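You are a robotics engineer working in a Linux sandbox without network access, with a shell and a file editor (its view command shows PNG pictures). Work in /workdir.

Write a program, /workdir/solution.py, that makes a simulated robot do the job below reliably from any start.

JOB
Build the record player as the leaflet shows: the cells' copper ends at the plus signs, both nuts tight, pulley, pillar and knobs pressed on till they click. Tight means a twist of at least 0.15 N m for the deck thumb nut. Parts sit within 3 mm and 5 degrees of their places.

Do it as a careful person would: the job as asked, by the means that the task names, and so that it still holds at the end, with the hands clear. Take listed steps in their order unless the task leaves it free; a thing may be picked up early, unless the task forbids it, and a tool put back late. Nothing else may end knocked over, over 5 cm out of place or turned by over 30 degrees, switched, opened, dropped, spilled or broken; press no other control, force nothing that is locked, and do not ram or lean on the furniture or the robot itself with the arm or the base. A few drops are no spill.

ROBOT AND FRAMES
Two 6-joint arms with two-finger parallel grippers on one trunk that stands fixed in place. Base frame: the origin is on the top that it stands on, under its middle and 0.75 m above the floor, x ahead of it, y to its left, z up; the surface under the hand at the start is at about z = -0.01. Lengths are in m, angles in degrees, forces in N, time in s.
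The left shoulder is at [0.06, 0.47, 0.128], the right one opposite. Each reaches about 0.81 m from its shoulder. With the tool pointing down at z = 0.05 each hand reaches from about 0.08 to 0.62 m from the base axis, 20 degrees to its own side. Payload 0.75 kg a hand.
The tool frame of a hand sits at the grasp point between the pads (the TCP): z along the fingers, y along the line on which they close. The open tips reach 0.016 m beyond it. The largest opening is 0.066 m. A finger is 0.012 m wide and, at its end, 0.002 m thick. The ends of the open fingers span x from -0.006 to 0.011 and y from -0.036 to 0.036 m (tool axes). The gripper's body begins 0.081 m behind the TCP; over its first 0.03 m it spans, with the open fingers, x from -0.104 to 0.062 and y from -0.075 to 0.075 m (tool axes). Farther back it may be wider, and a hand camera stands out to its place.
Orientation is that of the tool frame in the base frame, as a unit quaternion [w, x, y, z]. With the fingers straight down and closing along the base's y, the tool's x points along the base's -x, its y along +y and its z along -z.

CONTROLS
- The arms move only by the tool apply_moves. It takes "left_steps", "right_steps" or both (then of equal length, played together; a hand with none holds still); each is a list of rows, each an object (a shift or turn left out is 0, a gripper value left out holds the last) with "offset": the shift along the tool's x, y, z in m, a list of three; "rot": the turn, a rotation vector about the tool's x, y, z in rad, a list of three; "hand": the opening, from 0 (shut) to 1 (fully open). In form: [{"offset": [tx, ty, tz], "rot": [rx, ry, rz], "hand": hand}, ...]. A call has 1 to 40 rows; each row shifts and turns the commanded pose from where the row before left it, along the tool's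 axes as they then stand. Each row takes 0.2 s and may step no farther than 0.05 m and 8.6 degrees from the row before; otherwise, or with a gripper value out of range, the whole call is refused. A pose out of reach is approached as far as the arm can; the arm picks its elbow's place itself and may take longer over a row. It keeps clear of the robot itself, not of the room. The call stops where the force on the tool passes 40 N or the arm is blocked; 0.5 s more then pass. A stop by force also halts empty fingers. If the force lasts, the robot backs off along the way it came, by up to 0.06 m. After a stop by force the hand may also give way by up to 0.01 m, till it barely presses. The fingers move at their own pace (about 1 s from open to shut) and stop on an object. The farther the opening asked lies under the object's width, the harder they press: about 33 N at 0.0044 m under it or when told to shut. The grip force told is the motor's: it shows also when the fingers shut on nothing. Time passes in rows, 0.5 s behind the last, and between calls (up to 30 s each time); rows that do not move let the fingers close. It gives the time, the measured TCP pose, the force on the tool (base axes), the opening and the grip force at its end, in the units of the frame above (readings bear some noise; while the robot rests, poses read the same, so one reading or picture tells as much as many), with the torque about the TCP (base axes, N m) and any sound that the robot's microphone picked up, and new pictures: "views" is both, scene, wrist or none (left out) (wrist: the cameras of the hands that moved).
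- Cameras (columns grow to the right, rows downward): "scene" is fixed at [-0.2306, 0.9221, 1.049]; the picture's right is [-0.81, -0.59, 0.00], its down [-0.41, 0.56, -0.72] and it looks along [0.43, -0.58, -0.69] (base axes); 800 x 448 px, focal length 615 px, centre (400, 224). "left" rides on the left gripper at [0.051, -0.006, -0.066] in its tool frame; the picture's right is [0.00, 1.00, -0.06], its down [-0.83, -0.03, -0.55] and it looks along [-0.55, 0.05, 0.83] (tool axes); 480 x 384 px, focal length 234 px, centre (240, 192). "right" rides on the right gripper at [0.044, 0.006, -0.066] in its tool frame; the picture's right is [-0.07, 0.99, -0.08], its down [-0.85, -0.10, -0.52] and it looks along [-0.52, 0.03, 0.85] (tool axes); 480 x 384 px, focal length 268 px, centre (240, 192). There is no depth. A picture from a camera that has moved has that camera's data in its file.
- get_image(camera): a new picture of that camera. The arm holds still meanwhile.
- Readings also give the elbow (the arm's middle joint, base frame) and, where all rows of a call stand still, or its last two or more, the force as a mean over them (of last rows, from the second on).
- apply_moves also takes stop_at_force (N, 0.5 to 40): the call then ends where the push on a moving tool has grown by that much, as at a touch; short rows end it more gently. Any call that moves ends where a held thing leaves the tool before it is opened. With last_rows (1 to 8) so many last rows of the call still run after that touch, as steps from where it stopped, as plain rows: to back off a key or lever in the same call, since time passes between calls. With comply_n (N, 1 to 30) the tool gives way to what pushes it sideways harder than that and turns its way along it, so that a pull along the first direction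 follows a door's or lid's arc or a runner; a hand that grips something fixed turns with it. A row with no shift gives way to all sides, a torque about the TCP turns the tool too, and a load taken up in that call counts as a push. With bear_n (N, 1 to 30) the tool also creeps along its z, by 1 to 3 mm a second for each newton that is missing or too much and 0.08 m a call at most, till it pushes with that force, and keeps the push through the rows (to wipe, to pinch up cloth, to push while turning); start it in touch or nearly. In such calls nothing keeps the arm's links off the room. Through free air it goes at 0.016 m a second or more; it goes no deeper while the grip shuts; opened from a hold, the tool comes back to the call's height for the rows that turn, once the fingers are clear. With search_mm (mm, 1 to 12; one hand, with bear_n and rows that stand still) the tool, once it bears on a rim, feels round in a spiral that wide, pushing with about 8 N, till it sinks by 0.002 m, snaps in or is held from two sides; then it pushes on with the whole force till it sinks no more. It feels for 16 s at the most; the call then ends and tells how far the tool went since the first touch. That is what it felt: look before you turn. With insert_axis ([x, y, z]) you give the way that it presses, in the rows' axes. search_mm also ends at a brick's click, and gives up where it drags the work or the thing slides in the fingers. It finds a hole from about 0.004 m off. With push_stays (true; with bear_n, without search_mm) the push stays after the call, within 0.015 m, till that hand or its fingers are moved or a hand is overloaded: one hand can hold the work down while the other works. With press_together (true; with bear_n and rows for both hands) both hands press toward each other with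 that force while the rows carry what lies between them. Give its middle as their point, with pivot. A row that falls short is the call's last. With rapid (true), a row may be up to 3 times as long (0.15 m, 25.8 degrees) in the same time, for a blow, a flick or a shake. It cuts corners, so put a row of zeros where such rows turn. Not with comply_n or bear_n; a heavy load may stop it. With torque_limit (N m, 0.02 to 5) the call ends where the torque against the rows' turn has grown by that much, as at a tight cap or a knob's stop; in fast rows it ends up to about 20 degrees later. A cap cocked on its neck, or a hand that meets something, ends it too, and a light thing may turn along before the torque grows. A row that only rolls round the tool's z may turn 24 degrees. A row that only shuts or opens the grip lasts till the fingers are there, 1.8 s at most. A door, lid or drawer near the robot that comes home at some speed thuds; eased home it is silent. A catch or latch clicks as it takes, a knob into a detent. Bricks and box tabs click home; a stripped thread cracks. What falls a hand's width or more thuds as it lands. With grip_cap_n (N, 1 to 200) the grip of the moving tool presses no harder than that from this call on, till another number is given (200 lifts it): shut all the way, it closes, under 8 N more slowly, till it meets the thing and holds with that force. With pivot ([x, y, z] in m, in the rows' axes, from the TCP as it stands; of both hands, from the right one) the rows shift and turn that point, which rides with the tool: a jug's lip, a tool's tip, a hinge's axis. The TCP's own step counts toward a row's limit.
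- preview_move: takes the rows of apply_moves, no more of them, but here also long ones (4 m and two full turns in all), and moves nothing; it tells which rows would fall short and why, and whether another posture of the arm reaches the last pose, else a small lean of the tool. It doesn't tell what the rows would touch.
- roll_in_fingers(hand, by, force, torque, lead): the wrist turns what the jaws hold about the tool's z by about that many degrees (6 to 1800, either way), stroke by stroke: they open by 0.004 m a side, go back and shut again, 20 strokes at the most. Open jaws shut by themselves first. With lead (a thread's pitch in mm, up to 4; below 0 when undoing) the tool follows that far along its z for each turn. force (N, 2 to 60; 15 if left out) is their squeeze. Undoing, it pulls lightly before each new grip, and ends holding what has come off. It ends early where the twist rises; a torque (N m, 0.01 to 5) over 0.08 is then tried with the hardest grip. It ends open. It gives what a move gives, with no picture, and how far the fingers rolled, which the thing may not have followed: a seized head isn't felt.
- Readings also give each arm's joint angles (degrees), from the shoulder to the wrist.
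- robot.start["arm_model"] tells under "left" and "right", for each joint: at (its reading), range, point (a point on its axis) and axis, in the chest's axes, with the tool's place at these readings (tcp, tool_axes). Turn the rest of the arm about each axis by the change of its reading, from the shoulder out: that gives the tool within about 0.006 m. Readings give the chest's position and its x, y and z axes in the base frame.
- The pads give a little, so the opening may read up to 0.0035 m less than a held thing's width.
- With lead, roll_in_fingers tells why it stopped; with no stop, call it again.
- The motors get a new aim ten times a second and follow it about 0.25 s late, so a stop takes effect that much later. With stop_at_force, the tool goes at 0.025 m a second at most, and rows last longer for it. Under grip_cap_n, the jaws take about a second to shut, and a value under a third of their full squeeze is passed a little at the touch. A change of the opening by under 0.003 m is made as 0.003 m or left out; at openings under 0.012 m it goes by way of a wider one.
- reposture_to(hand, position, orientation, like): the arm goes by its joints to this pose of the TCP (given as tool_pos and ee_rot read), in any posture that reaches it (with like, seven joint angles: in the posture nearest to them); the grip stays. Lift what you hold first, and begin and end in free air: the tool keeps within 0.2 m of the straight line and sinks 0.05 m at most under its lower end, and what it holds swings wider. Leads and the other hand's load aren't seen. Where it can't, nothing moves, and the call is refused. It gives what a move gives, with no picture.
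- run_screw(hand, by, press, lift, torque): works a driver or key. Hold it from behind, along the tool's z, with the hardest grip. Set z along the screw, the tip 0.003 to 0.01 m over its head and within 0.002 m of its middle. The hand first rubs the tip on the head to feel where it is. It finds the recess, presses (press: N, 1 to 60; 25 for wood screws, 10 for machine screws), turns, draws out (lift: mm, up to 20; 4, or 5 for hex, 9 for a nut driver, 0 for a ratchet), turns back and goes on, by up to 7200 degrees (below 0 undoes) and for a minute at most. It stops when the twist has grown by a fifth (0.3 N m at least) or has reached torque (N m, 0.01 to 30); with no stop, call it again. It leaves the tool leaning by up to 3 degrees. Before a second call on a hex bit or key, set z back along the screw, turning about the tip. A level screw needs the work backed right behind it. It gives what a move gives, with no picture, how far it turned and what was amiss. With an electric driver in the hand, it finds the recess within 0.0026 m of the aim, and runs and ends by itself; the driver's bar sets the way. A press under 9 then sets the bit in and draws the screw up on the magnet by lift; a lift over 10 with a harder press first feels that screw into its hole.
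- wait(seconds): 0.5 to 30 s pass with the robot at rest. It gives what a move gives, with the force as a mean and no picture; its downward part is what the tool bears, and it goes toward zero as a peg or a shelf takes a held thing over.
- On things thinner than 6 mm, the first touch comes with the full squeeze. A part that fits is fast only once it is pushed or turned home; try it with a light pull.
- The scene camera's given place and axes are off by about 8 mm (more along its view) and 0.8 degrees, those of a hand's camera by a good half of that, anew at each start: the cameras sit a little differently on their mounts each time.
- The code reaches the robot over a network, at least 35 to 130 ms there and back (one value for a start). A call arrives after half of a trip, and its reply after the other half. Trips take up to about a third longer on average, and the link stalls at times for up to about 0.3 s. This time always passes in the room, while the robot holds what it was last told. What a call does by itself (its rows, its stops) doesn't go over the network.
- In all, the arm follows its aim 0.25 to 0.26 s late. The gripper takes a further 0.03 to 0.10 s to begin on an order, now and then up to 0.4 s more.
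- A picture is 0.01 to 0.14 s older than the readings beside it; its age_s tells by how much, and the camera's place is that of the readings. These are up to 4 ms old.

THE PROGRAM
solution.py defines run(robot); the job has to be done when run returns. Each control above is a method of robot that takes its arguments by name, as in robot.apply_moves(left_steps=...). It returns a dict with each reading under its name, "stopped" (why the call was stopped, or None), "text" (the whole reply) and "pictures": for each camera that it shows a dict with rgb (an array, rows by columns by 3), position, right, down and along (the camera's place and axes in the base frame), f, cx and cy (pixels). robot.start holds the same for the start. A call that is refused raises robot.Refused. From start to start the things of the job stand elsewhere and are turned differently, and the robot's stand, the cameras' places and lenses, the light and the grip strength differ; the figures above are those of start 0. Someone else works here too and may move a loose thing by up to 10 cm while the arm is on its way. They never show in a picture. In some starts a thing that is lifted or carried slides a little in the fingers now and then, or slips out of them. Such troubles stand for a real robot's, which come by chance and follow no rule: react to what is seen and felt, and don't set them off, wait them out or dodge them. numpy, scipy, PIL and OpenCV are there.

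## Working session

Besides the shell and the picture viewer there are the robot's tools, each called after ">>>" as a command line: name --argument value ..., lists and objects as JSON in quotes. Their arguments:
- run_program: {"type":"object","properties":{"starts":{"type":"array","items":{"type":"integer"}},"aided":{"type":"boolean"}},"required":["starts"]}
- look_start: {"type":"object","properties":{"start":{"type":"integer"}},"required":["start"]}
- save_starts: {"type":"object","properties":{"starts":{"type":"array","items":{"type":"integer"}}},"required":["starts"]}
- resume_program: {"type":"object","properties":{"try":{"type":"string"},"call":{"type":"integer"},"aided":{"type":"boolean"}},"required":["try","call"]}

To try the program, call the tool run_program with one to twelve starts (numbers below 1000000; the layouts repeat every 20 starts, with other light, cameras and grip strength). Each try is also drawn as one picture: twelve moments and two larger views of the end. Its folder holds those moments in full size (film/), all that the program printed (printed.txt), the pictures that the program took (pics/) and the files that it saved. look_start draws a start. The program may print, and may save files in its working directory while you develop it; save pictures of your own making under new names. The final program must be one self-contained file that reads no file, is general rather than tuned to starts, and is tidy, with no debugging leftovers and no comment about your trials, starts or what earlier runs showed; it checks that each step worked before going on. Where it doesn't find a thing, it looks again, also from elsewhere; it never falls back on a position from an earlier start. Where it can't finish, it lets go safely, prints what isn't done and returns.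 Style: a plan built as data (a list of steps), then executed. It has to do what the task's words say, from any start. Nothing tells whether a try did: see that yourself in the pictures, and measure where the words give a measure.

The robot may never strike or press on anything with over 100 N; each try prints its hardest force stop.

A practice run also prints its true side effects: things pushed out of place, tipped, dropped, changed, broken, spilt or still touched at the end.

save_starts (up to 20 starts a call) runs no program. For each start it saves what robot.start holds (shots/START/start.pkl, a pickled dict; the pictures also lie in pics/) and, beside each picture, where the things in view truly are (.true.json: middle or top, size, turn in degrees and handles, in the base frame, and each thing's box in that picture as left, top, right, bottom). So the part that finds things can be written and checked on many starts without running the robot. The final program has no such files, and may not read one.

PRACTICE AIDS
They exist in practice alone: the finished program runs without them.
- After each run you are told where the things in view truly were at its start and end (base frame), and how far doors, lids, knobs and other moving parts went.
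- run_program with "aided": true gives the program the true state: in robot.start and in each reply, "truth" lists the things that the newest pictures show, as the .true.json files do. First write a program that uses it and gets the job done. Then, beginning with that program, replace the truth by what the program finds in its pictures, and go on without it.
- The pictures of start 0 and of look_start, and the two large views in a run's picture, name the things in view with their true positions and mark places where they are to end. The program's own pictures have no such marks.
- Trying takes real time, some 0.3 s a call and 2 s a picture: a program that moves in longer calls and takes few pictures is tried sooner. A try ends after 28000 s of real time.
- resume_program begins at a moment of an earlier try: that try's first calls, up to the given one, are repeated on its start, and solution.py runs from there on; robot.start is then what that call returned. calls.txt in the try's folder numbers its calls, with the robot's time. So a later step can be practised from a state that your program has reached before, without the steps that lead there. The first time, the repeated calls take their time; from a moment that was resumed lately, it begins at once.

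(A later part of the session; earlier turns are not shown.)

>>> run_program --starts '[141,142,144,145,149,130,132,134,135,136]'

```text
start 141: the program ran to its end; ended at 2056 s after 1272 calls; force stops 0; side effects: none; picture: runs/042_start141/film.png
truly, at the start (base frame, m): record player case middle [0.36, -0.003, 0.032], turned -101.0 degrees; turntable motor middle [0.148, -0.153, 0.027], turned -103.0 degrees; small loudspeaker middle [0.135, -0.229, 0.015], turned -103.0 degrees; baby cell middle [0.136, 0.177, 0.003], turned -40.0 degrees; baby cell middle [0.128, 0.102, 0.003], turned 74.0 degrees; deck plate middle [0.377, 0.273, 0.026], turned 168.0 degrees; idler wheel middle [0.215, -0.222, 0.007], turned -103.0 degrees; turntable platter middle [0.321, -0.241, 0.014], turned 120.0 degrees; tone arm middle [0.238, 0.007, 0.011], turned 167.0 degrees; counterweight middle [0.32, 0.167, 0.011], turned 167.0 degrees; deck thumb nut middle [0.282, -0.368, 0.008], turned 71.0 degrees; deck thumb nut middle [0.316, -0.377, 0.008], turned -98.0 degrees; motor pulley middle [0.224, -0.161, 0.008], turned -103.0 degrees; tone arm pillar middle [0.224, -0.289, 0.021], turned -172.0 degrees; push-on control cap middle [0.091, -0.354, 0.01], turned -34.0 degrees; push-on control cap middle [0.215, -0.372, 0.01], turned -97.0 degrees
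truly, at the end (base frame, m): record player case middle [0.36, -0.002, 0.032], turned -101.0 degrees; turntable motor middle [0.411, -0.072, 0.037], turned -86.0 degrees; deck plate middle [0.361, -0.003, 0.062], turned -101.0 degrees; idler wheel middle [0.415, -0.05, 0.06], turned -83.0 degrees; turntable platter middle [0.372, 0.029, 0.067], turned 99.0 degrees; tone arm middle [0.355, -0.106, 0.074], turned -102.0 degrees; counterweight middle [0.414, -0.118, 0.074], turned 78.0 degrees; deck thumb nut middle [0.261, -0.101, 0.056], turned -75.0 degrees; deck thumb nut middle [0.459, 0.097, 0.056], turned -34.0 degrees; motor pulley middle [0.411, -0.072, 0.06], turned 154.0 degrees; tone arm pillar middle [0.393, -0.114, 0.061], turned -105.0 degrees; push-on control cap middle [0.272, -0.06, 0.061], turned -114.0 degrees; push-on control cap middle [0.279, -0.022, 0.061], turned -17.0 degrees
Done: speaker in its ring
Done: motor in its ring
Done: first cell, copper end at the plus sign
Done: second cell, copper end at the plus sign
Done: deck over the studs
Done: first nut tight
second nut tight: stopped in row 1 (left hand): the held thing left the tool; the commanded pose is now the measured one; looking again
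Done: second nut tight
Done: pillar pressed in
Done: pulley pressed on
Done: first knob pressed on
Done: second knob pressed on
Done: idler on its pin
Done: platter on its boss
Done: tone arm on the pillar and in its rest
Done: counterweight on the tone arm

start 142: the program ran to its end; ended at 1825 s after 1156 calls; force stops 0; side effects: none; picture: runs/042_start142/film.png
truly, at the start (base frame, m): record player case middle [0.424, -0.004, 0.04], turned -89.0 degrees; turntable motor middle [0.224, -0.202, 0.035], turned -90.0 degrees; small loudspeaker middle [0.252, -0.465, 0.011], turned 66.0 degrees; baby cell middle [0.228, 0.137, 0.022], turned 2.0 degrees; baby cell middle [0.154, 0.075, 0.016], turned 7.0 degrees; deck plate middle [0.359, 0.28, 0.034], turned 180.0 degrees; idler wheel middle [0.307, -0.257, 0.014], turned -90.0 degrees; turntable platter middle [0.439, -0.295, 0.021], turned 59.0 degrees; tone arm middle [0.279, -0.02, 0.018], turned 180.0 degrees; counterweight middle [0.187, 0.021, 0.017], turned 31.0 degrees; deck thumb nut middle [0.47, -0.402, 0.015], turned -107.0 degrees; deck thumb nut middle [0.321, -0.416, 0.015], turned 88.0 degrees; motor pulley middle [0.303, -0.193, 0.015], turned -90.0 degrees; tone arm pillar middle [0.348, -0.293, 0.02], turned 31.0 degrees; push-on control cap middle [0.28, -0.298, 0.017], turned -104.0 degrees; push-on control cap middle [0.4, -0.386, 0.017], turned 60.0 degrees
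truly, at the end (base frame, m): record player case middle [0.423, -0.003, 0.04], turned -88.0 degrees; deck plate middle [0.422, -0.002, 0.071], turned -88.0 degrees; idler wheel middle [0.488, -0.037, 0.069], turned -9.0 degrees; turntable platter middle [0.427, 0.033, 0.077], turned 122.0 degrees; tone arm middle [0.44, -0.107, 0.084], turned -89.0 degrees; counterweight middle [0.502, -0.106, 0.084], turned -88.0 degrees; deck thumb nut middle [0.501, 0.12, 0.065], turned -112.0 degrees; deck thumb nut middle [0.346, -0.125, 0.065], turned 33.0 degrees; motor pulley middle [0.49, -0.061, 0.069], turned -59.0 degrees; tone arm pillar middle [0.479, -0.107, 0.07], turned 108.0 degrees; push-on control cap middle [0.345, -0.039, 0.07], turned 57.0 degrees; push-on control cap middle [0.346, -0.079, 0.07], turned 148.0 degrees
Done: speaker in its ring
Done: motor in its ring
Done: first cell, copper end at the plus sign
Done: second cell, copper end at the plus sign
Done: deck over the studs
Done: first nut tight
Done: second nut tight
Done: pillar pressed in
Done: pulley pressed on
Done: first knob pressed on
Done: second knob pressed on
Done: idler on its pin
Done: platter on its boss
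Done: tone arm on the pillar and in its rest
Done: counterweight on the tone arm

start 144: the program ran to its end; ended at 1871 s after 1243 calls; force stops 0; side effects: none; picture: runs/042_start144/film.png
truly, at the start (base frame, m): record player case middle [0.426, 0.004, 0.039], turned -94.0 degrees; turntable motor middle [0.236, -0.163, 0.034], turned -91.0 degrees; small loudspeaker middle [0.169, -0.372, 0.011], turned -69.0 degrees; baby cell middle [0.248, 0.12, 0.021], turned 89.0 degrees; baby cell middle [0.248, 0.04, 0.021], turned 89.0 degrees; deck plate middle [0.372, 0.315, 0.033], turned 4.0 degrees; idler wheel middle [0.316, -0.216, 0.014], turned -91.0 degrees; turntable platter middle [0.438, -0.259, 0.021], turned -41.0 degrees; tone arm middle [0.175, 0.105, 0.006], turned 4.0 degrees; counterweight middle [0.233, -0.054, 0.017], turned -91.0 degrees; deck thumb nut middle [0.347, -0.348, 0.015], turned 84.0 degrees; deck thumb nut middle [0.424, -0.426, 0.003], turned -49.0 degrees; motor pulley middle [0.312, -0.155, 0.015], turned -91.0 degrees; tone arm pillar middle [0.316, -0.282, 0.031], turned 18.0 degrees; push-on control cap middle [0.238, -0.312, 0.017], turned 75.0 degrees; push-on control cap middle [0.468, -0.432, 0.005], turned 179.0 degrees
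truly, at the end (base frame, m): record player case middle [0.424, 0.006, 0.039], turned -93.0 degrees; deck plate middle [0.425, 0.006, 0.069], turned -93.0 degrees; idler wheel middle [0.485, -0.033, 0.067], turned -144.0 degrees; turntable platter middle [0.431, 0.039, 0.074], turned -165.0 degrees; tone arm middle [0.433, -0.097, 0.081], turned -93.0 degrees; counterweight middle [0.494, -0.1, 0.081], turned -93.0 degrees; deck thumb nut middle [0.341, -0.105, 0.063], turned -27.0 degrees; deck thumb nut middle [0.507, 0.118, 0.063], turned -86.0 degrees; motor pulley middle [0.484, -0.054, 0.067], turned -110.0 degrees; tone arm pillar middle [0.471, -0.099, 0.068], turned -6.0 degrees; push-on control cap middle [0.347, -0.025, 0.068], turned -167.0 degrees; push-on control cap middle [0.345, -0.062, 0.068], turned -4.0 degrees
Done: speaker in its ring
Done: motor in its ring
Done: first cell, copper end at the plus sign
Done: second cell, copper end at the plus sign
Done: deck over the studs
Done: first nut tight
Done: second nut tight
Done: pillar pressed in
Done: pulley pressed on
Done: first knob pressed on
Done: second knob pressed on
Done: idler on its pin
Done: platter on its boss
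Done: tone arm on the pillar and in its rest
Done: counterweight on the tone arm

start 145: the program ran to its end; ended at 1910 s after 1142 calls; force stops 0; side effects: none; picture: runs/042_start145/film.png
truly, at the start (base frame, m): record player case middle [0.439, -0.031, 0.034], turned -86.0 degrees; turntable motor middle [0.249, -0.221, 0.03], turned -89.0 degrees; small loudspeaker middle [0.219, -0.322, 0.018], turned -170.0 degrees; baby cell middle [0.147, 0.095, 0.005], turned -145.0 degrees; baby cell middle [0.256, -0.013, 0.016], turned 91.0 degrees; deck plate middle [0.374, 0.268, 0.028], turned -179.0 degrees; idler wheel middle [0.332, -0.273, 0.009], turned -89.0 degrees; turntable platter middle [0.448, -0.303, 0.016], turned -112.0 degrees; tone arm middle [0.3, -0.042, 0.013], turned -179.0 degrees; counterweight middle [0.157, -0.021, 0.001], turned -141.0 degrees; deck thumb nut middle [0.355, -0.465, -0.002], turned -82.0 degrees; deck thumb nut middle [0.546, -0.454, -0.002], turned 59.0 degrees; motor pulley middle [0.326, -0.21, 0.01], turned -89.0 degrees; tone arm pillar middle [0.333, -0.341, 0.026], turned -89.0 degrees; push-on control cap middle [0.238, -0.432, 0.012], turned 128.0 degrees; push-on control cap middle [0.375, -0.416, 0.012], turned 162.0 degrees
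truly, at the end (base frame, m): record player case middle [0.438, -0.03, 0.034], turned -85.0 degrees; turntable motor middle [0.506, -0.083, 0.039], turned -85.0 degrees; deck plate middle [0.437, -0.029, 0.065], turned -85.0 degrees; idler wheel middle [0.503, -0.06, 0.063], turned 126.0 degrees; turntable platter middle [0.44, 0.005, 0.07], turned -57.0 degrees; tone arm middle [0.46, -0.132, 0.077], turned -85.0 degrees; counterweight middle [0.522, -0.127, 0.077], turned 95.0 degrees; deck thumb nut middle [0.368, -0.154, 0.059], turned -75.0 degrees; deck thumb nut middle [0.507, 0.094, 0.059], turned -100.0 degrees; motor pulley middle [0.506, -0.083, 0.063], turned -69.0 degrees; tone arm pillar middle [0.499, -0.129, 0.064], turned -75.0 degrees; push-on control cap middle [0.366, -0.109, 0.064], turned -105.0 degrees; push-on control cap middle [0.363, -0.071, 0.064], turned -100.0 degrees
Done: speaker in its ring
Done: motor in its ring
Done: first cell, copper end at the plus sign
second cell, copper end at the plus sign: the cell is not where it was; looking again
Done: second cell, copper end at the plus sign
Done: deck over the studs
Done: first nut tight
Done: second nut tight
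Done: pillar pressed in
Done: pulley pressed on
Done: first knob pressed on
Done: second knob pressed on
Done: idler on its pin
Done: platter on its boss
Done: tone arm on the pillar and in its rest
Done: counterweight on the tone arm

start 149: the program ran to its end; ended at 1807 s after 1119 calls; force stops 0; side effects: none; picture: runs/042_start149/film.png
truly, at the start (base frame, m): record player case middle [0.37, -0.013, 0.04], turned -105.0 degrees; turntable motor middle [0.153, -0.147, 0.035], turned -103.0 degrees; small loudspeaker middle [0.033, -0.327, 0.012], turned -42.0 degrees; baby cell middle [0.194, 0.133, 0.022], turned -78.0 degrees; baby cell middle [0.108, 0.073, 0.011], turned 109.0 degrees; deck plate middle [0.392, 0.294, 0.034], turned 165.0 degrees; idler wheel middle [0.219, -0.216, 0.015], turned -103.0 degrees; turntable platter middle [0.333, -0.243, 0.022], turned -109.0 degrees; tone arm middle [0.244, 0.012, 0.019], turned 167.0 degrees; counterweight middle [0.201, 0.021, 0.019], turned 36.0 degrees; deck thumb nut middle [0.226, -0.382, 0.016], turned 179.0 degrees; deck thumb nut middle [0.357, -0.38, 0.016], turned 0.0 degrees; motor pulley middle [0.229, -0.155, 0.016], turned -103.0 degrees; tone arm pillar middle [0.204, -0.281, 0.032], turned -103.0 degrees; push-on control cap middle [0.169, -0.395, 0.006], turned -24.0 degrees; push-on control cap middle [0.368, -0.441, 0.006], turned -114.0 degrees
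truly, at the end (base frame, m): record player case middle [0.369, -0.012, 0.04], turned -104.0 degrees; turntable motor middle [0.416, -0.084, 0.045], turned 163.0 degrees; deck plate middle [0.369, -0.011, 0.07], turned -105.0 degrees; idler wheel middle [0.42, -0.061, 0.068], turned -108.0 degrees; turntable platter middle [0.381, 0.02, 0.075], turned -93.0 degrees; tone arm middle [0.356, -0.114, 0.082], turned -105.0 degrees; counterweight middle [0.416, -0.13, 0.082], turned -105.0 degrees; deck thumb nut middle [0.265, -0.105, 0.064], turned -73.0 degrees; deck thumb nut middle [0.473, 0.081, 0.064], turned 172.0 degrees; motor pulley middle [0.416, -0.084, 0.068], turned 168.0 degrees; tone arm pillar middle [0.393, -0.124, 0.069], turned -117.0 degrees; push-on control cap middle [0.286, -0.025, 0.069], turned -51.0 degrees; push-on control cap middle [0.277, -0.062, 0.069], turned 3.0 degrees
Done: speaker in its ring
Done: motor in its ring
Done: first cell, copper end at the plus sign
Done: second cell, copper end at the plus sign
Done: deck over the studs
first nut tight: stopped in row 5 (right hand): the held thing left the tool; the commanded pose is now the measured one; looking again
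Done: first nut tight
Done: second nut tight
Done: pillar pressed in
Done: pulley pressed on
Done: first knob pressed on
Done: second knob pressed on
Done: idler on its pin
Done: platter on its boss
Done: tone arm on the pillar and in its rest
Done: counterweight on the tone arm

start 130: the program ran to its end; ended at 2276 s after 1327 calls; force stops 0; side effects: none; picture: runs/042_start130/film.png
truly, at the start (base frame, m): record player case middle [0.422, 0.003, 0.036], turned -86.0 degrees; turntable motor middle [0.253, -0.208, 0.031], turned -86.0 degrees; small loudspeaker middle [0.33, -0.472, 0.007], turned -42.0 degrees; baby cell middle [0.268, 0.138, 0.018], turned 115.0 degrees; baby cell middle [0.152, 0.048, 0.006], turned 127.0 degrees; deck plate middle [0.351, 0.292, 0.03], turned -174.0 degrees; idler wheel middle [0.34, -0.255, 0.01], turned -86.0 degrees; turntable platter middle [0.461, -0.261, 0.017], turned -34.0 degrees; tone arm middle [0.292, -0.022, 0.014], turned -176.0 degrees; counterweight middle [0.212, 0.016, 0.014], turned -157.0 degrees; deck thumb nut middle [0.374, -0.399, 0.011], turned -139.0 degrees; deck thumb nut middle [0.506, -0.411, 0.011], turned -81.0 degrees; motor pulley middle [0.33, -0.192, 0.011], turned -86.0 degrees; tone arm pillar middle [0.346, -0.324, 0.028], turned 161.0 degrees; push-on control cap middle [0.194, -0.315, 0.004], turned 95.0 degrees; push-on control cap middle [0.438, -0.385, 0.013], turned -20.0 degrees
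truly, at the end (base frame, m): record player case middle [0.419, 0.004, 0.036], turned -85.0 degrees; deck plate middle [0.418, 0.005, 0.067], turned -85.0 degrees; idler wheel middle [0.487, -0.026, 0.065], turned -110.0 degrees; turntable platter middle [0.42, 0.04, 0.072], turned -27.0 degrees; tone arm middle [0.442, -0.099, 0.08], turned -85.0 degrees; counterweight middle [0.504, -0.094, 0.079], turned -85.0 degrees; deck thumb nut middle [0.35, -0.123, 0.061], turned 15.0 degrees; deck thumb nut middle [0.489, 0.131, 0.061], turned -37.0 degrees; motor pulley middle [0.489, -0.051, 0.065], turned -109.0 degrees; tone arm pillar middle [0.482, -0.096, 0.066], turned 166.0 degrees; push-on control cap middle [0.343, -0.037, 0.066], turned -19.0 degrees; push-on control cap middle [0.347, -0.076, 0.066], turned -135.0 degrees
Done: speaker in its ring
Done: motor in its ring
Done: first cell, copper end at the plus sign
Done: second cell, copper end at the plus sign
Done: deck over the studs
Done: first nut tight
Done: second nut tight
Done: pillar pressed in
Done: pulley pressed on
first knob pressed on: the knob is not where it was; looking again
Done: first knob pressed on
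Done: second knob pressed on
Done: idler on its pin
Done: platter on its boss
Done: tone arm on the pillar and in its rest
Done: counterweight on the tone arm

start 132: the program ran to its end; ended at 1815 s after 1120 calls; force stops 0; side effects: none; picture: runs/042_start132/film.png
truly, at the start (base frame, m): record player case middle [0.416, 0.002, 0.037], turned -92.0 degrees; turntable motor middle [0.232, -0.179, 0.032], turned -92.0 degrees; small loudspeaker middle [0.196, -0.301, 0.02], turned -113.0 degrees; baby cell middle [0.166, 0.143, 0.008], turned -85.0 degrees; baby cell middle [0.201, 0.028, 0.019], turned 22.0 degrees; deck plate middle [0.378, 0.287, 0.031], turned -177.0 degrees; idler wheel middle [0.31, -0.234, 0.012], turned -92.0 degrees; turntable platter middle [0.455, -0.248, 0.019], turned -93.0 degrees; tone arm middle [0.291, -0.007, 0.016], turned 178.0 degrees; counterweight middle [0.146, 0.065, 0.004], turned -36.0 degrees; deck thumb nut middle [0.377, -0.381, 0.013], turned -67.0 degrees; deck thumb nut middle [0.425, -0.433, 0.002], turned -91.0 degrees; motor pulley middle [0.307, -0.173, 0.013], turned -92.0 degrees; tone arm pillar middle [0.282, -0.291, 0.026], turned -160.0 degrees; push-on control cap middle [0.263, -0.418, 0.006], turned -18.0 degrees; push-on control cap middle [0.331, -0.417, 0.003], turned 65.0 degrees
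truly, at the end (base frame, m): record player case middle [0.414, 0.003, 0.037], turned -92.0 degrees; turntable motor middle [0.475, -0.056, 0.042], turned -102.0 degrees; deck plate middle [0.414, 0.004, 0.066], turned -92.0 degrees; idler wheel middle [0.475, -0.033, 0.065], turned -34.0 degrees; turntable platter middle [0.419, 0.037, 0.072], turned -45.0 degrees; tone arm middle [0.425, -0.098, 0.079], turned -92.0 degrees; counterweight middle [0.484, -0.1, 0.078], turned -92.0 degrees; deck thumb nut middle [0.334, -0.11, 0.061], turned 57.0 degrees; deck thumb nut middle [0.495, 0.115, 0.061], turned -39.0 degrees; motor pulley middle [0.475, -0.056, 0.065], turned -75.0 degrees; tone arm pillar middle [0.463, -0.099, 0.066], turned -51.0 degrees; push-on control cap middle [0.336, -0.066, 0.066], turned 103.0 degrees; push-on control cap middle [0.338, -0.028, 0.066], turned 143.0 degrees
Done: speaker in its ring
Done: motor in its ring
Done: first cell, copper end at the plus sign
Done: second cell, copper end at the plus sign
Done: deck over the studs
first nut tight: stopped in row 8 (right hand): the held thing left the tool; the commanded pose is now the measured one; looking again
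Done: first nut tight
Done: second nut tight
Done: pillar pressed in
Done: pulley pressed on
Done: first knob pressed on
Done: second knob pressed on
Done: idler on its pin
Done: platter on its boss
Done: tone arm on the pillar and in its rest
Done: counterweight on the tone arm

start 134: the program ran to its end; ended at 1889 s after 1111 calls; force stops 0; side effects: none; picture: runs/042_start134/film.png
truly, at the start (base frame, m): record player case middle [0.327, 0.038, 0.036], turned -104.0 degrees; turntable motor middle [0.098, -0.107, 0.032], turned -104.0 degrees; small loudspeaker middle [0.088, -0.19, 0.019], turned 40.0 degrees; baby cell middle [0.047, 0.19, 0.006], turned 63.0 degrees; baby cell middle [0.16, 0.096, 0.018], turned 76.0 degrees; deck plate middle [0.36, 0.309, 0.03], turned 176.0 degrees; idler wheel middle [0.166, -0.181, 0.01], turned -104.0 degrees; turntable platter middle [0.271, -0.211, 0.018], turned -14.0 degrees; tone arm middle [0.196, 0.056, 0.014], turned 166.0 degrees; counterweight middle [0.121, 0.005, 0.014], turned -104.0 degrees; deck thumb nut middle [0.171, -0.289, 0.011], turned 32.0 degrees; deck thumb nut middle [0.294, -0.348, 0.011], turned 21.0 degrees; motor pulley middle [0.177, -0.117, 0.011], turned -104.0 degrees; tone arm pillar middle [0.154, -0.223, 0.025], turned -78.0 degrees; push-on control cap middle [0.035, -0.207, 0.013], turned -23.0 degrees; push-on control cap middle [0.2, -0.381, 0.001], turned 103.0 degrees
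truly, at the end (base frame, m): record player case middle [0.327, 0.039, 0.036], turned -104.0 degrees; turntable motor middle [0.375, -0.037, 0.041], turned -139.0 degrees; deck plate middle [0.327, 0.039, 0.068], turned -104.0 degrees; idler wheel middle [0.381, -0.013, 0.066], turned -80.0 degrees; turntable platter middle [0.341, 0.072, 0.073], turned 41.0 degrees; tone arm middle [0.315, -0.068, 0.08], turned -104.0 degrees; counterweight middle [0.375, -0.084, 0.08], turned -105.0 degrees; deck thumb nut middle [0.218, -0.058, 0.062], turned 128.0 degrees; deck thumb nut middle [0.435, 0.136, 0.062], turned 0.0 degrees; motor pulley middle [0.375, -0.037, 0.066], turned 79.0 degrees; tone arm pillar middle [0.353, -0.078, 0.067], turned -175.0 degrees; push-on control cap middle [0.242, 0.024, 0.067], turned -68.0 degrees; push-on control cap middle [0.232, -0.014, 0.067], turned 138.0 degrees
Done: speaker in its ring
Done: motor in its ring
Done: first cell, copper end at the plus sign
Done: second cell, copper end at the plus sign
Done: deck over the studs
Done: first nut tight
Done: second nut tight
Done: pillar pressed in
Done: pulley pressed on
Done: first knob pressed on
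Done: second knob pressed on
Done: idler on its pin
Done: platter on its boss
Done: tone arm on the pillar and in its rest
Done: counterweight on the tone arm

start 135: the program ran to its end; ended at 1828 s after 1126 calls; force stops 0; side effects: none; picture: runs/042_start135/film.png
truly, at the start (base frame, m): record player case middle [0.433, -0.011, 0.034], turned -91.0 degrees; turntable motor middle [0.24, -0.186, 0.029], turned -89.0 degrees; small loudspeaker middle [0.228, -0.298, 0.017], turned 103.0 degrees; baby cell middle [0.298, 0.059, 0.015], turned 93.0 degrees; baby cell middle [0.247, 0.023, 0.015], turned 91.0 degrees; deck plate middle [0.371, 0.292, 0.027], turned -179.0 degrees; idler wheel middle [0.323, -0.238, 0.008], turned -89.0 degrees; turntable platter middle [0.453, -0.251, 0.015], turned -131.0 degrees; tone arm middle [0.145, 0.04, 0.003], turned -138.0 degrees; counterweight middle [0.234, -0.073, 0.012], turned -89.0 degrees; deck thumb nut middle [0.363, -0.379, 0.009], turned 169.0 degrees; deck thumb nut middle [0.479, -0.353, 0.009], turned -16.0 degrees; motor pulley middle [0.318, -0.175, 0.009], turned -89.0 degrees; tone arm pillar middle [0.351, -0.296, 0.014], turned -117.0 degrees; push-on control cap middle [0.158, -0.372, -0.001], turned 79.0 degrees; push-on control cap middle [0.328, -0.426, -0.001], turned 76.0 degrees
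truly, at the end (base frame, m): record player case middle [0.433, -0.011, 0.034], turned -90.0 degrees; deck plate middle [0.433, -0.011, 0.064], turned -90.0 degrees; idler wheel middle [0.497, -0.047, 0.062], turned -11.0 degrees; turntable platter middle [0.438, 0.024, 0.07], turned -82.0 degrees; tone arm middle [0.446, -0.116, 0.077], turned -90.0 degrees; counterweight middle [0.508, -0.116, 0.077], turned -90.0 degrees; deck thumb nut middle [0.352, -0.129, 0.058], turned 3.0 degrees; deck thumb nut middle [0.513, 0.107, 0.058], turned -58.0 degrees; motor pulley middle [0.497, -0.071, 0.062], turned -63.0 degrees; tone arm pillar middle [0.486, -0.116, 0.063], turned -49.0 degrees; push-on control cap middle [0.355, -0.045, 0.063], turned -172.0 degrees; push-on control cap middle [0.354, -0.084, 0.063], turned 128.0 degrees
Done: speaker in its ring
Done: motor in its ring
Done: first cell, copper end at the plus sign
Done: second cell, copper end at the plus sign
Done: deck over the studs
Done: first nut tight
Done: second nut tight
Done: pillar pressed in
Done: pulley pressed on
Done: first knob pressed on
Done: second knob pressed on
Done: idler on its pin
Done: platter on its boss
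Done: tone arm on the pillar and in its rest
Done: counterweight on the tone arm

start 136: the program ran to its end; ended at 2074 s after 1268 calls; force stops 0; side effects: none; picture: runs/042_start136/film.png
truly, at the start (base frame, m): record player case middle [0.402, 0.003, 0.037], turned -105.0 degrees; turntable motor middle [0.181, -0.135, 0.032], turned -100.0 degrees; small loudspeaker middle [0.066, -0.267, 0.008], turned 169.0 degrees; baby cell middle [0.253, 0.202, 0.019], turned 165.0 degrees; baby cell middle [0.12, 0.113, 0.007], turned -41.0 degrees; deck plate middle [0.382, 0.325, 0.03], turned 165.0 degrees; idler wheel middle [0.254, -0.202, 0.011], turned -100.0 degrees; turntable platter middle [0.363, -0.221, 0.018], turned -13.0 degrees; tone arm middle [0.264, 0.035, 0.015], turned 170.0 degrees; counterweight middle [0.186, 0.075, 0.015], turned 161.0 degrees; deck thumb nut middle [0.339, -0.381, 0.012], turned 111.0 degrees; deck thumb nut middle [0.374, -0.354, 0.012], turned 119.0 degrees; motor pulley middle [0.26, -0.138, 0.012], turned -100.0 degrees; tone arm pillar middle [0.264, -0.263, 0.019], turned -10.0 degrees; push-on control cap middle [0.178, -0.376, 0.002], turned 140.0 degrees; push-on control cap middle [0.428, -0.423, 0.002], turned 25.0 degrees
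truly, at the end (base frame, m): record player case middle [0.401, 0.002, 0.037], turned -105.0 degrees; turntable motor middle [0.448, -0.072, 0.042], turned -164.0 degrees; deck plate middle [0.4, 0.003, 0.068], turned -105.0 degrees; idler wheel middle [0.453, -0.049, 0.066], turned -124.0 degrees; turntable platter middle [0.414, 0.035, 0.073], turned -37.0 degrees; tone arm middle [0.388, -0.104, 0.08], turned -105.0 degrees; counterweight middle [0.448, -0.119, 0.08], turned 76.0 degrees; deck thumb nut middle [0.509, 0.097, 0.062], turned 57.0 degrees; deck thumb nut middle [0.292, -0.093, 0.062], turned 105.0 degrees; motor pulley middle [0.448, -0.072, 0.066], turned -143.0 degrees; tone arm pillar middle [0.426, -0.113, 0.067], turned -33.0 degrees; push-on control cap middle [0.315, -0.012, 0.067], turned -123.0 degrees; push-on control cap middle [0.306, -0.05, 0.067], turned -59.0 degrees
Done: speaker in its ring
Done: motor in its ring
Done: first cell, copper end at the plus sign
Done: second cell, copper end at the plus sign
Done: deck over the studs
Done: first nut tight
Done: second nut tight
Done: pillar pressed in
Done: pulley pressed on
Done: first knob pressed on
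Done: second knob pressed on
Done: idler on its pin
Done: platter on its boss
Done: tone arm on the pillar and in its rest
Done: counterweight on the tone arm
```

```bash
cd /workdir && cp solution.py /tmp/solution_run042.py && ls runs/042_start141 runs/042_start141/film && ls runs/042_start141/pics | wc -l && grep -i -m3 "heard" runs/042_start141/calls.txt | cut -c1-250; for d in runs/042_*; do echo "$d snaps $(grep -c 'snap' $d/calls.txt) pops $(grep -c 'pop' $d/calls.txt) thuds $(grep -c 'thud' $d/calls.txt) cracks $(grep -c 'crack' $d/calls.txt)"; done; cat dev/pics.py
```

```text
runs/042_start141:
calls.txt
film
film.png
pics
printed.txt
solution.py

runs/042_start141/film:
00_0s.png
01_47s.png
02_93s.png
03_189s.png
04_348s.png
05_486s.png
06_738s.png
07_962s.png
08_1185s.png
09_1457s.png
10_1701s.png
11_2056s.png
386
runs/042_start130 snaps 0 pops 0 thuds 0 cracks 0
runs/042_start132 snaps 0 pops 0 thuds 0 cracks 0
runs/042_start134 snaps 0 pops 0 thuds 0 cracks 0
runs/042_start135 snaps 0 pops 0 thuds 0 cracks 0
runs/042_start136 snaps 0 pops 0 thuds 0 cracks 0
runs/042_start141 snaps 0 pops 0 thuds 0 cracks 0
runs/042_start142 snaps 0 pops 0 thuds 0 cracks 0
runs/042_start144 snaps 0 pops 0 thuds 0 cracks 0
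runs/042_start145 snaps 0 pops 0 thuds 0 cracks 0
runs/042_start149 snaps 0 pops 0 thuds 0 cracks 0
import sys,glob,cv2,numpy as np,os
# pics.py run/start lo hi cols [scale]
r,s=sys.argv[1].split('/'); lo,hi,cols=map(int,sys.argv[2:5]); k=float(sys.argv[5]) if len(sys.argv)>5 else .66
F=sorted((int(os.path.basename(f).split('_')[0]),f) for f in glob.glob(f'/workdir/runs/{r}_start{s}/pics/*.png'))
I=[]
for n,f in F:
    if lo<=n<=hi and 'scene' not in f:
        im=cv2.imread(f); im=(255*(im/255)**.6).astype(np.uint8); im=cv2.resize(im,None,fx=k,fy=k,interpolation=cv2.INTER_AREA)
        I.append(cv2.putText(im,os.path.basename(f)[:-4],(3,14),0,.5,(0,255,255)))
while len(I)%cols: I.append(I[0]*0)
cv2.imwrite('/workdir/tmp/a.png',np.vstack([np.hstack(I[i:i+cols]) for i in range(0,len(I),cols)])); print(len(I))
```

```bash
cd /workdir && sed -n '1,3p;700,703p' runs/042_start141/calls.txt | cut -c1-200; grep -v "apply_moves\|get_image\|preview\|reposture" runs/042_start141/calls.txt | head; awk '{$1="";print}' runs/042_start141/calls.txt | sed 's/[0-9.]\+//g' | sort | uniq -c | sort -rn | head; ls runs/042_start141/pics | sed -n '120,150p' | tr '\n' ' '; cat runs/042_start141/pics/070*.json | head -c 900; cmp solution.py runs/042_start141/solution.py && echo same
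python3 - <<'E'
import glob,cv2,numpy as np
I=[]
for d in sorted(glob.glob('/workdir/runs/042_*')):
    im=cv2.imread(sorted(glob.glob(d+'/film/*.png'))[-1]); H,W=im.shape[:2]
    im=cv2.resize(im[int(.15*H):int(.75*H),int(.28*W):int(.72*W)],(420,320),interpolation=cv2.INTER_CUBIC)
    I.append(cv2.putText(im,d[-3:],(4,16),0,.6,(0,255,255),2))
I+=[I[0]*0]*2
cv2.imwrite('/workdir/tmp/a.png',np.vstack([np.hstack(I[i:i+4]) for i in (0,4,8)]))
E
```

```text
1 0.8 s reposture_to
2 1.6 s reposture_to
3 5.6 s apply_moves
700 1156.0 s apply_moves
701 1156.8 s apply_moves
702 1157.8 s apply_moves
703 1158.5 s apply_moves
   1041   s apply_moves
    190   s get_image
     29   s reposture_to
     12   s preview_move
1165_right.png 1167_right.json 1167_right.png 1173_right.json 1173_right.png 1175_right.json 1175_right.png 118_right.json 118_right.png 1193_right.json 1193_right.png 1195_right.json 1195_right.png 1197_right.json 1197_right.png 1199_right.json 1199_right.png 1201_right.json 1201_right.png 1207_right.json 1207_right.png 1209_right.json 1209_right.png 121_right.json 121_right.png 1223_right.json 1223_right.png 1225_right.json 1225_right.png 1227_right.json 1227_right.png samecat: 'runs/042_start141/pics/070*.json': No such file or directory
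```

View /workdir/tmp/a.png

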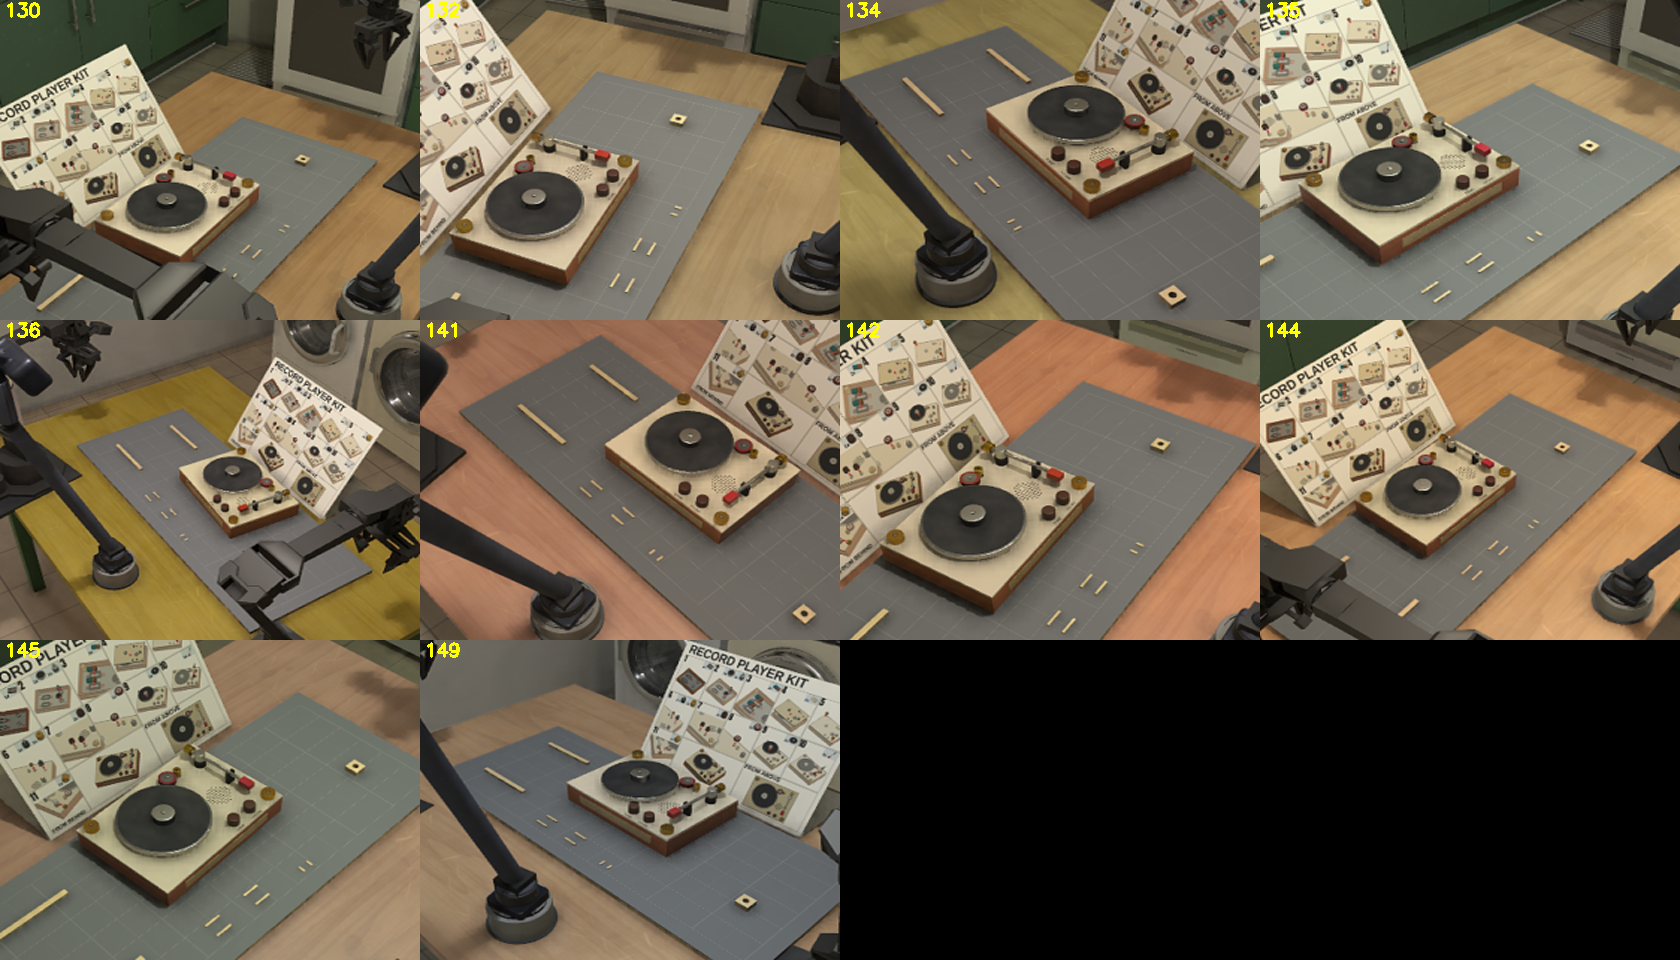

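```bash
cd /workdir && python3 - <<'E'
import glob,cv2,os,numpy as np
I=[]
for d in sorted(glob.glob('/workdir/runs/042_*')):
    F=sorted((int(os.path.basename(f).split('_')[0]),f) for f in glob.glob(d+'/pics/*.png') if 'scene' not in f)[36:110]
    best=None
    for n,f in F:
        im=cv2.imread(f); b,g,r=cv2.split(cv2.GaussianBlur(im,(5,5),0).astype(float)+4)
        m=((r/g<.68)&(abs(np.log(b/g))<.2)&(g>45)).astype(np.uint8)
        k,l,st,c=cv2.connectedComponentsWithStats(cv2.morphologyEx(m,cv2.MORPH_CLOSE,np.ones((9,9))))
        if (st[1:,4]>500).sum()>=2: best=(n,im)
    n,im=best; im=(255*(cv2.resize(im,(400,320),interpolation=cv2.INTER_AREA)/255)**.7).astype(np.uint8)
    I.append(cv2.putText(im,f'{d[-3:]} call {n}',(4,16),0,.6,(0,255,255),2))
I+=[I[0]*0]*2
cv2.imwrite('/workdir/tmp/a.png',np.vstack([np.hstack(I[i:i+4]) for i in (0,4,8)]))
E
```

```text
(no output)
```

View /workdir/tmp/a.png

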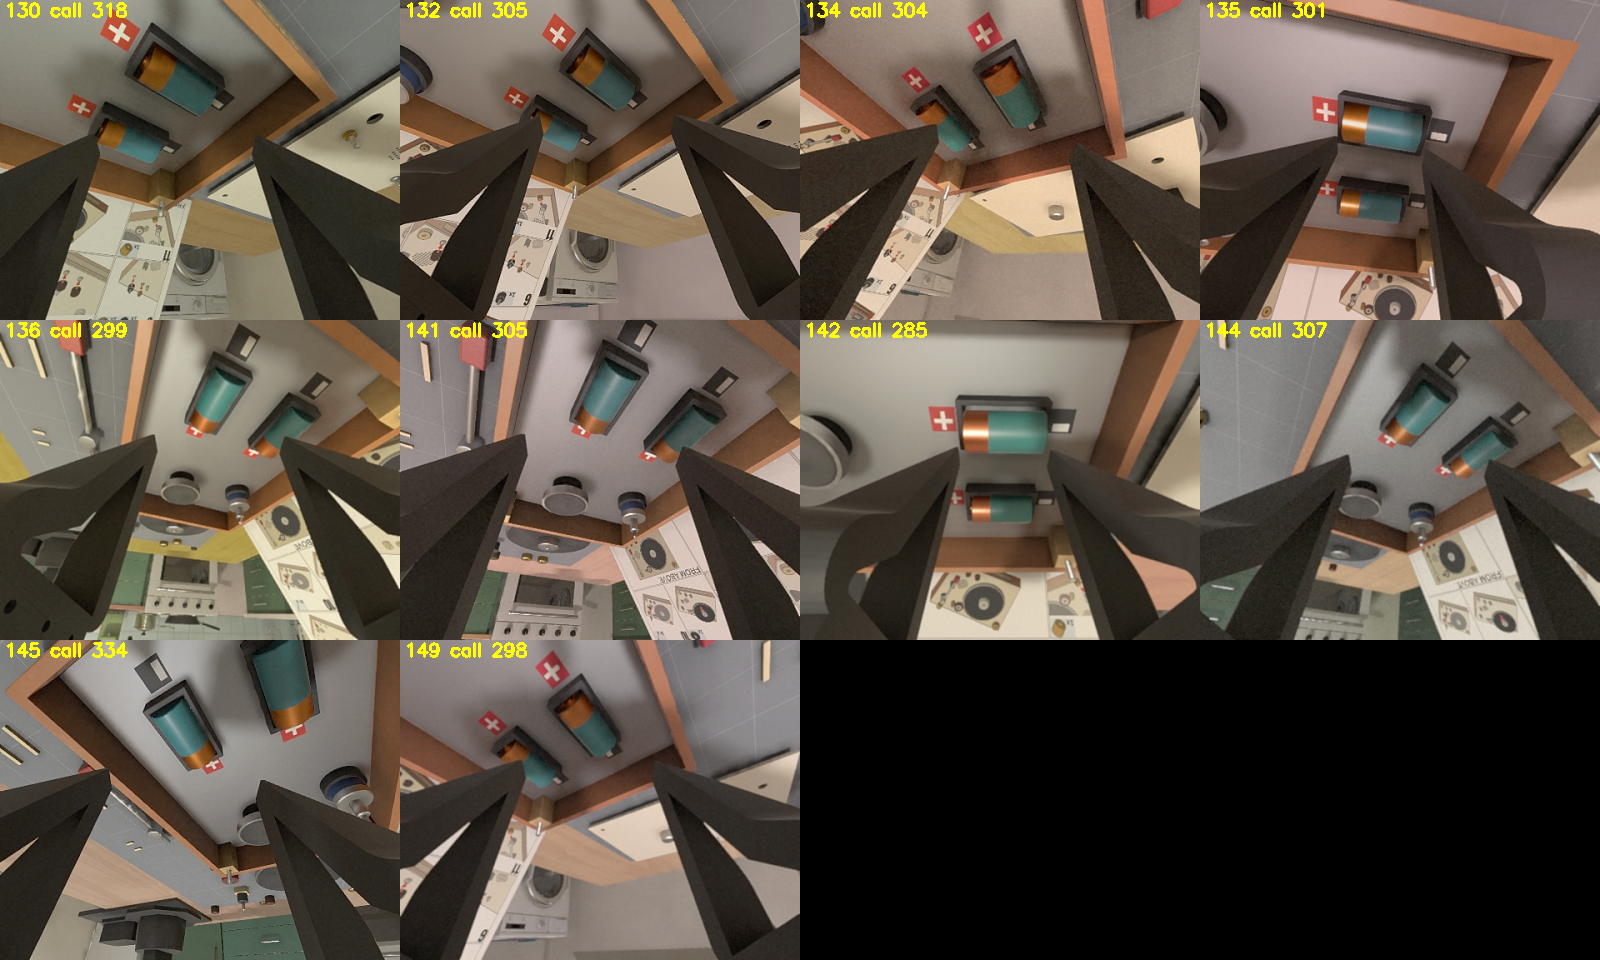

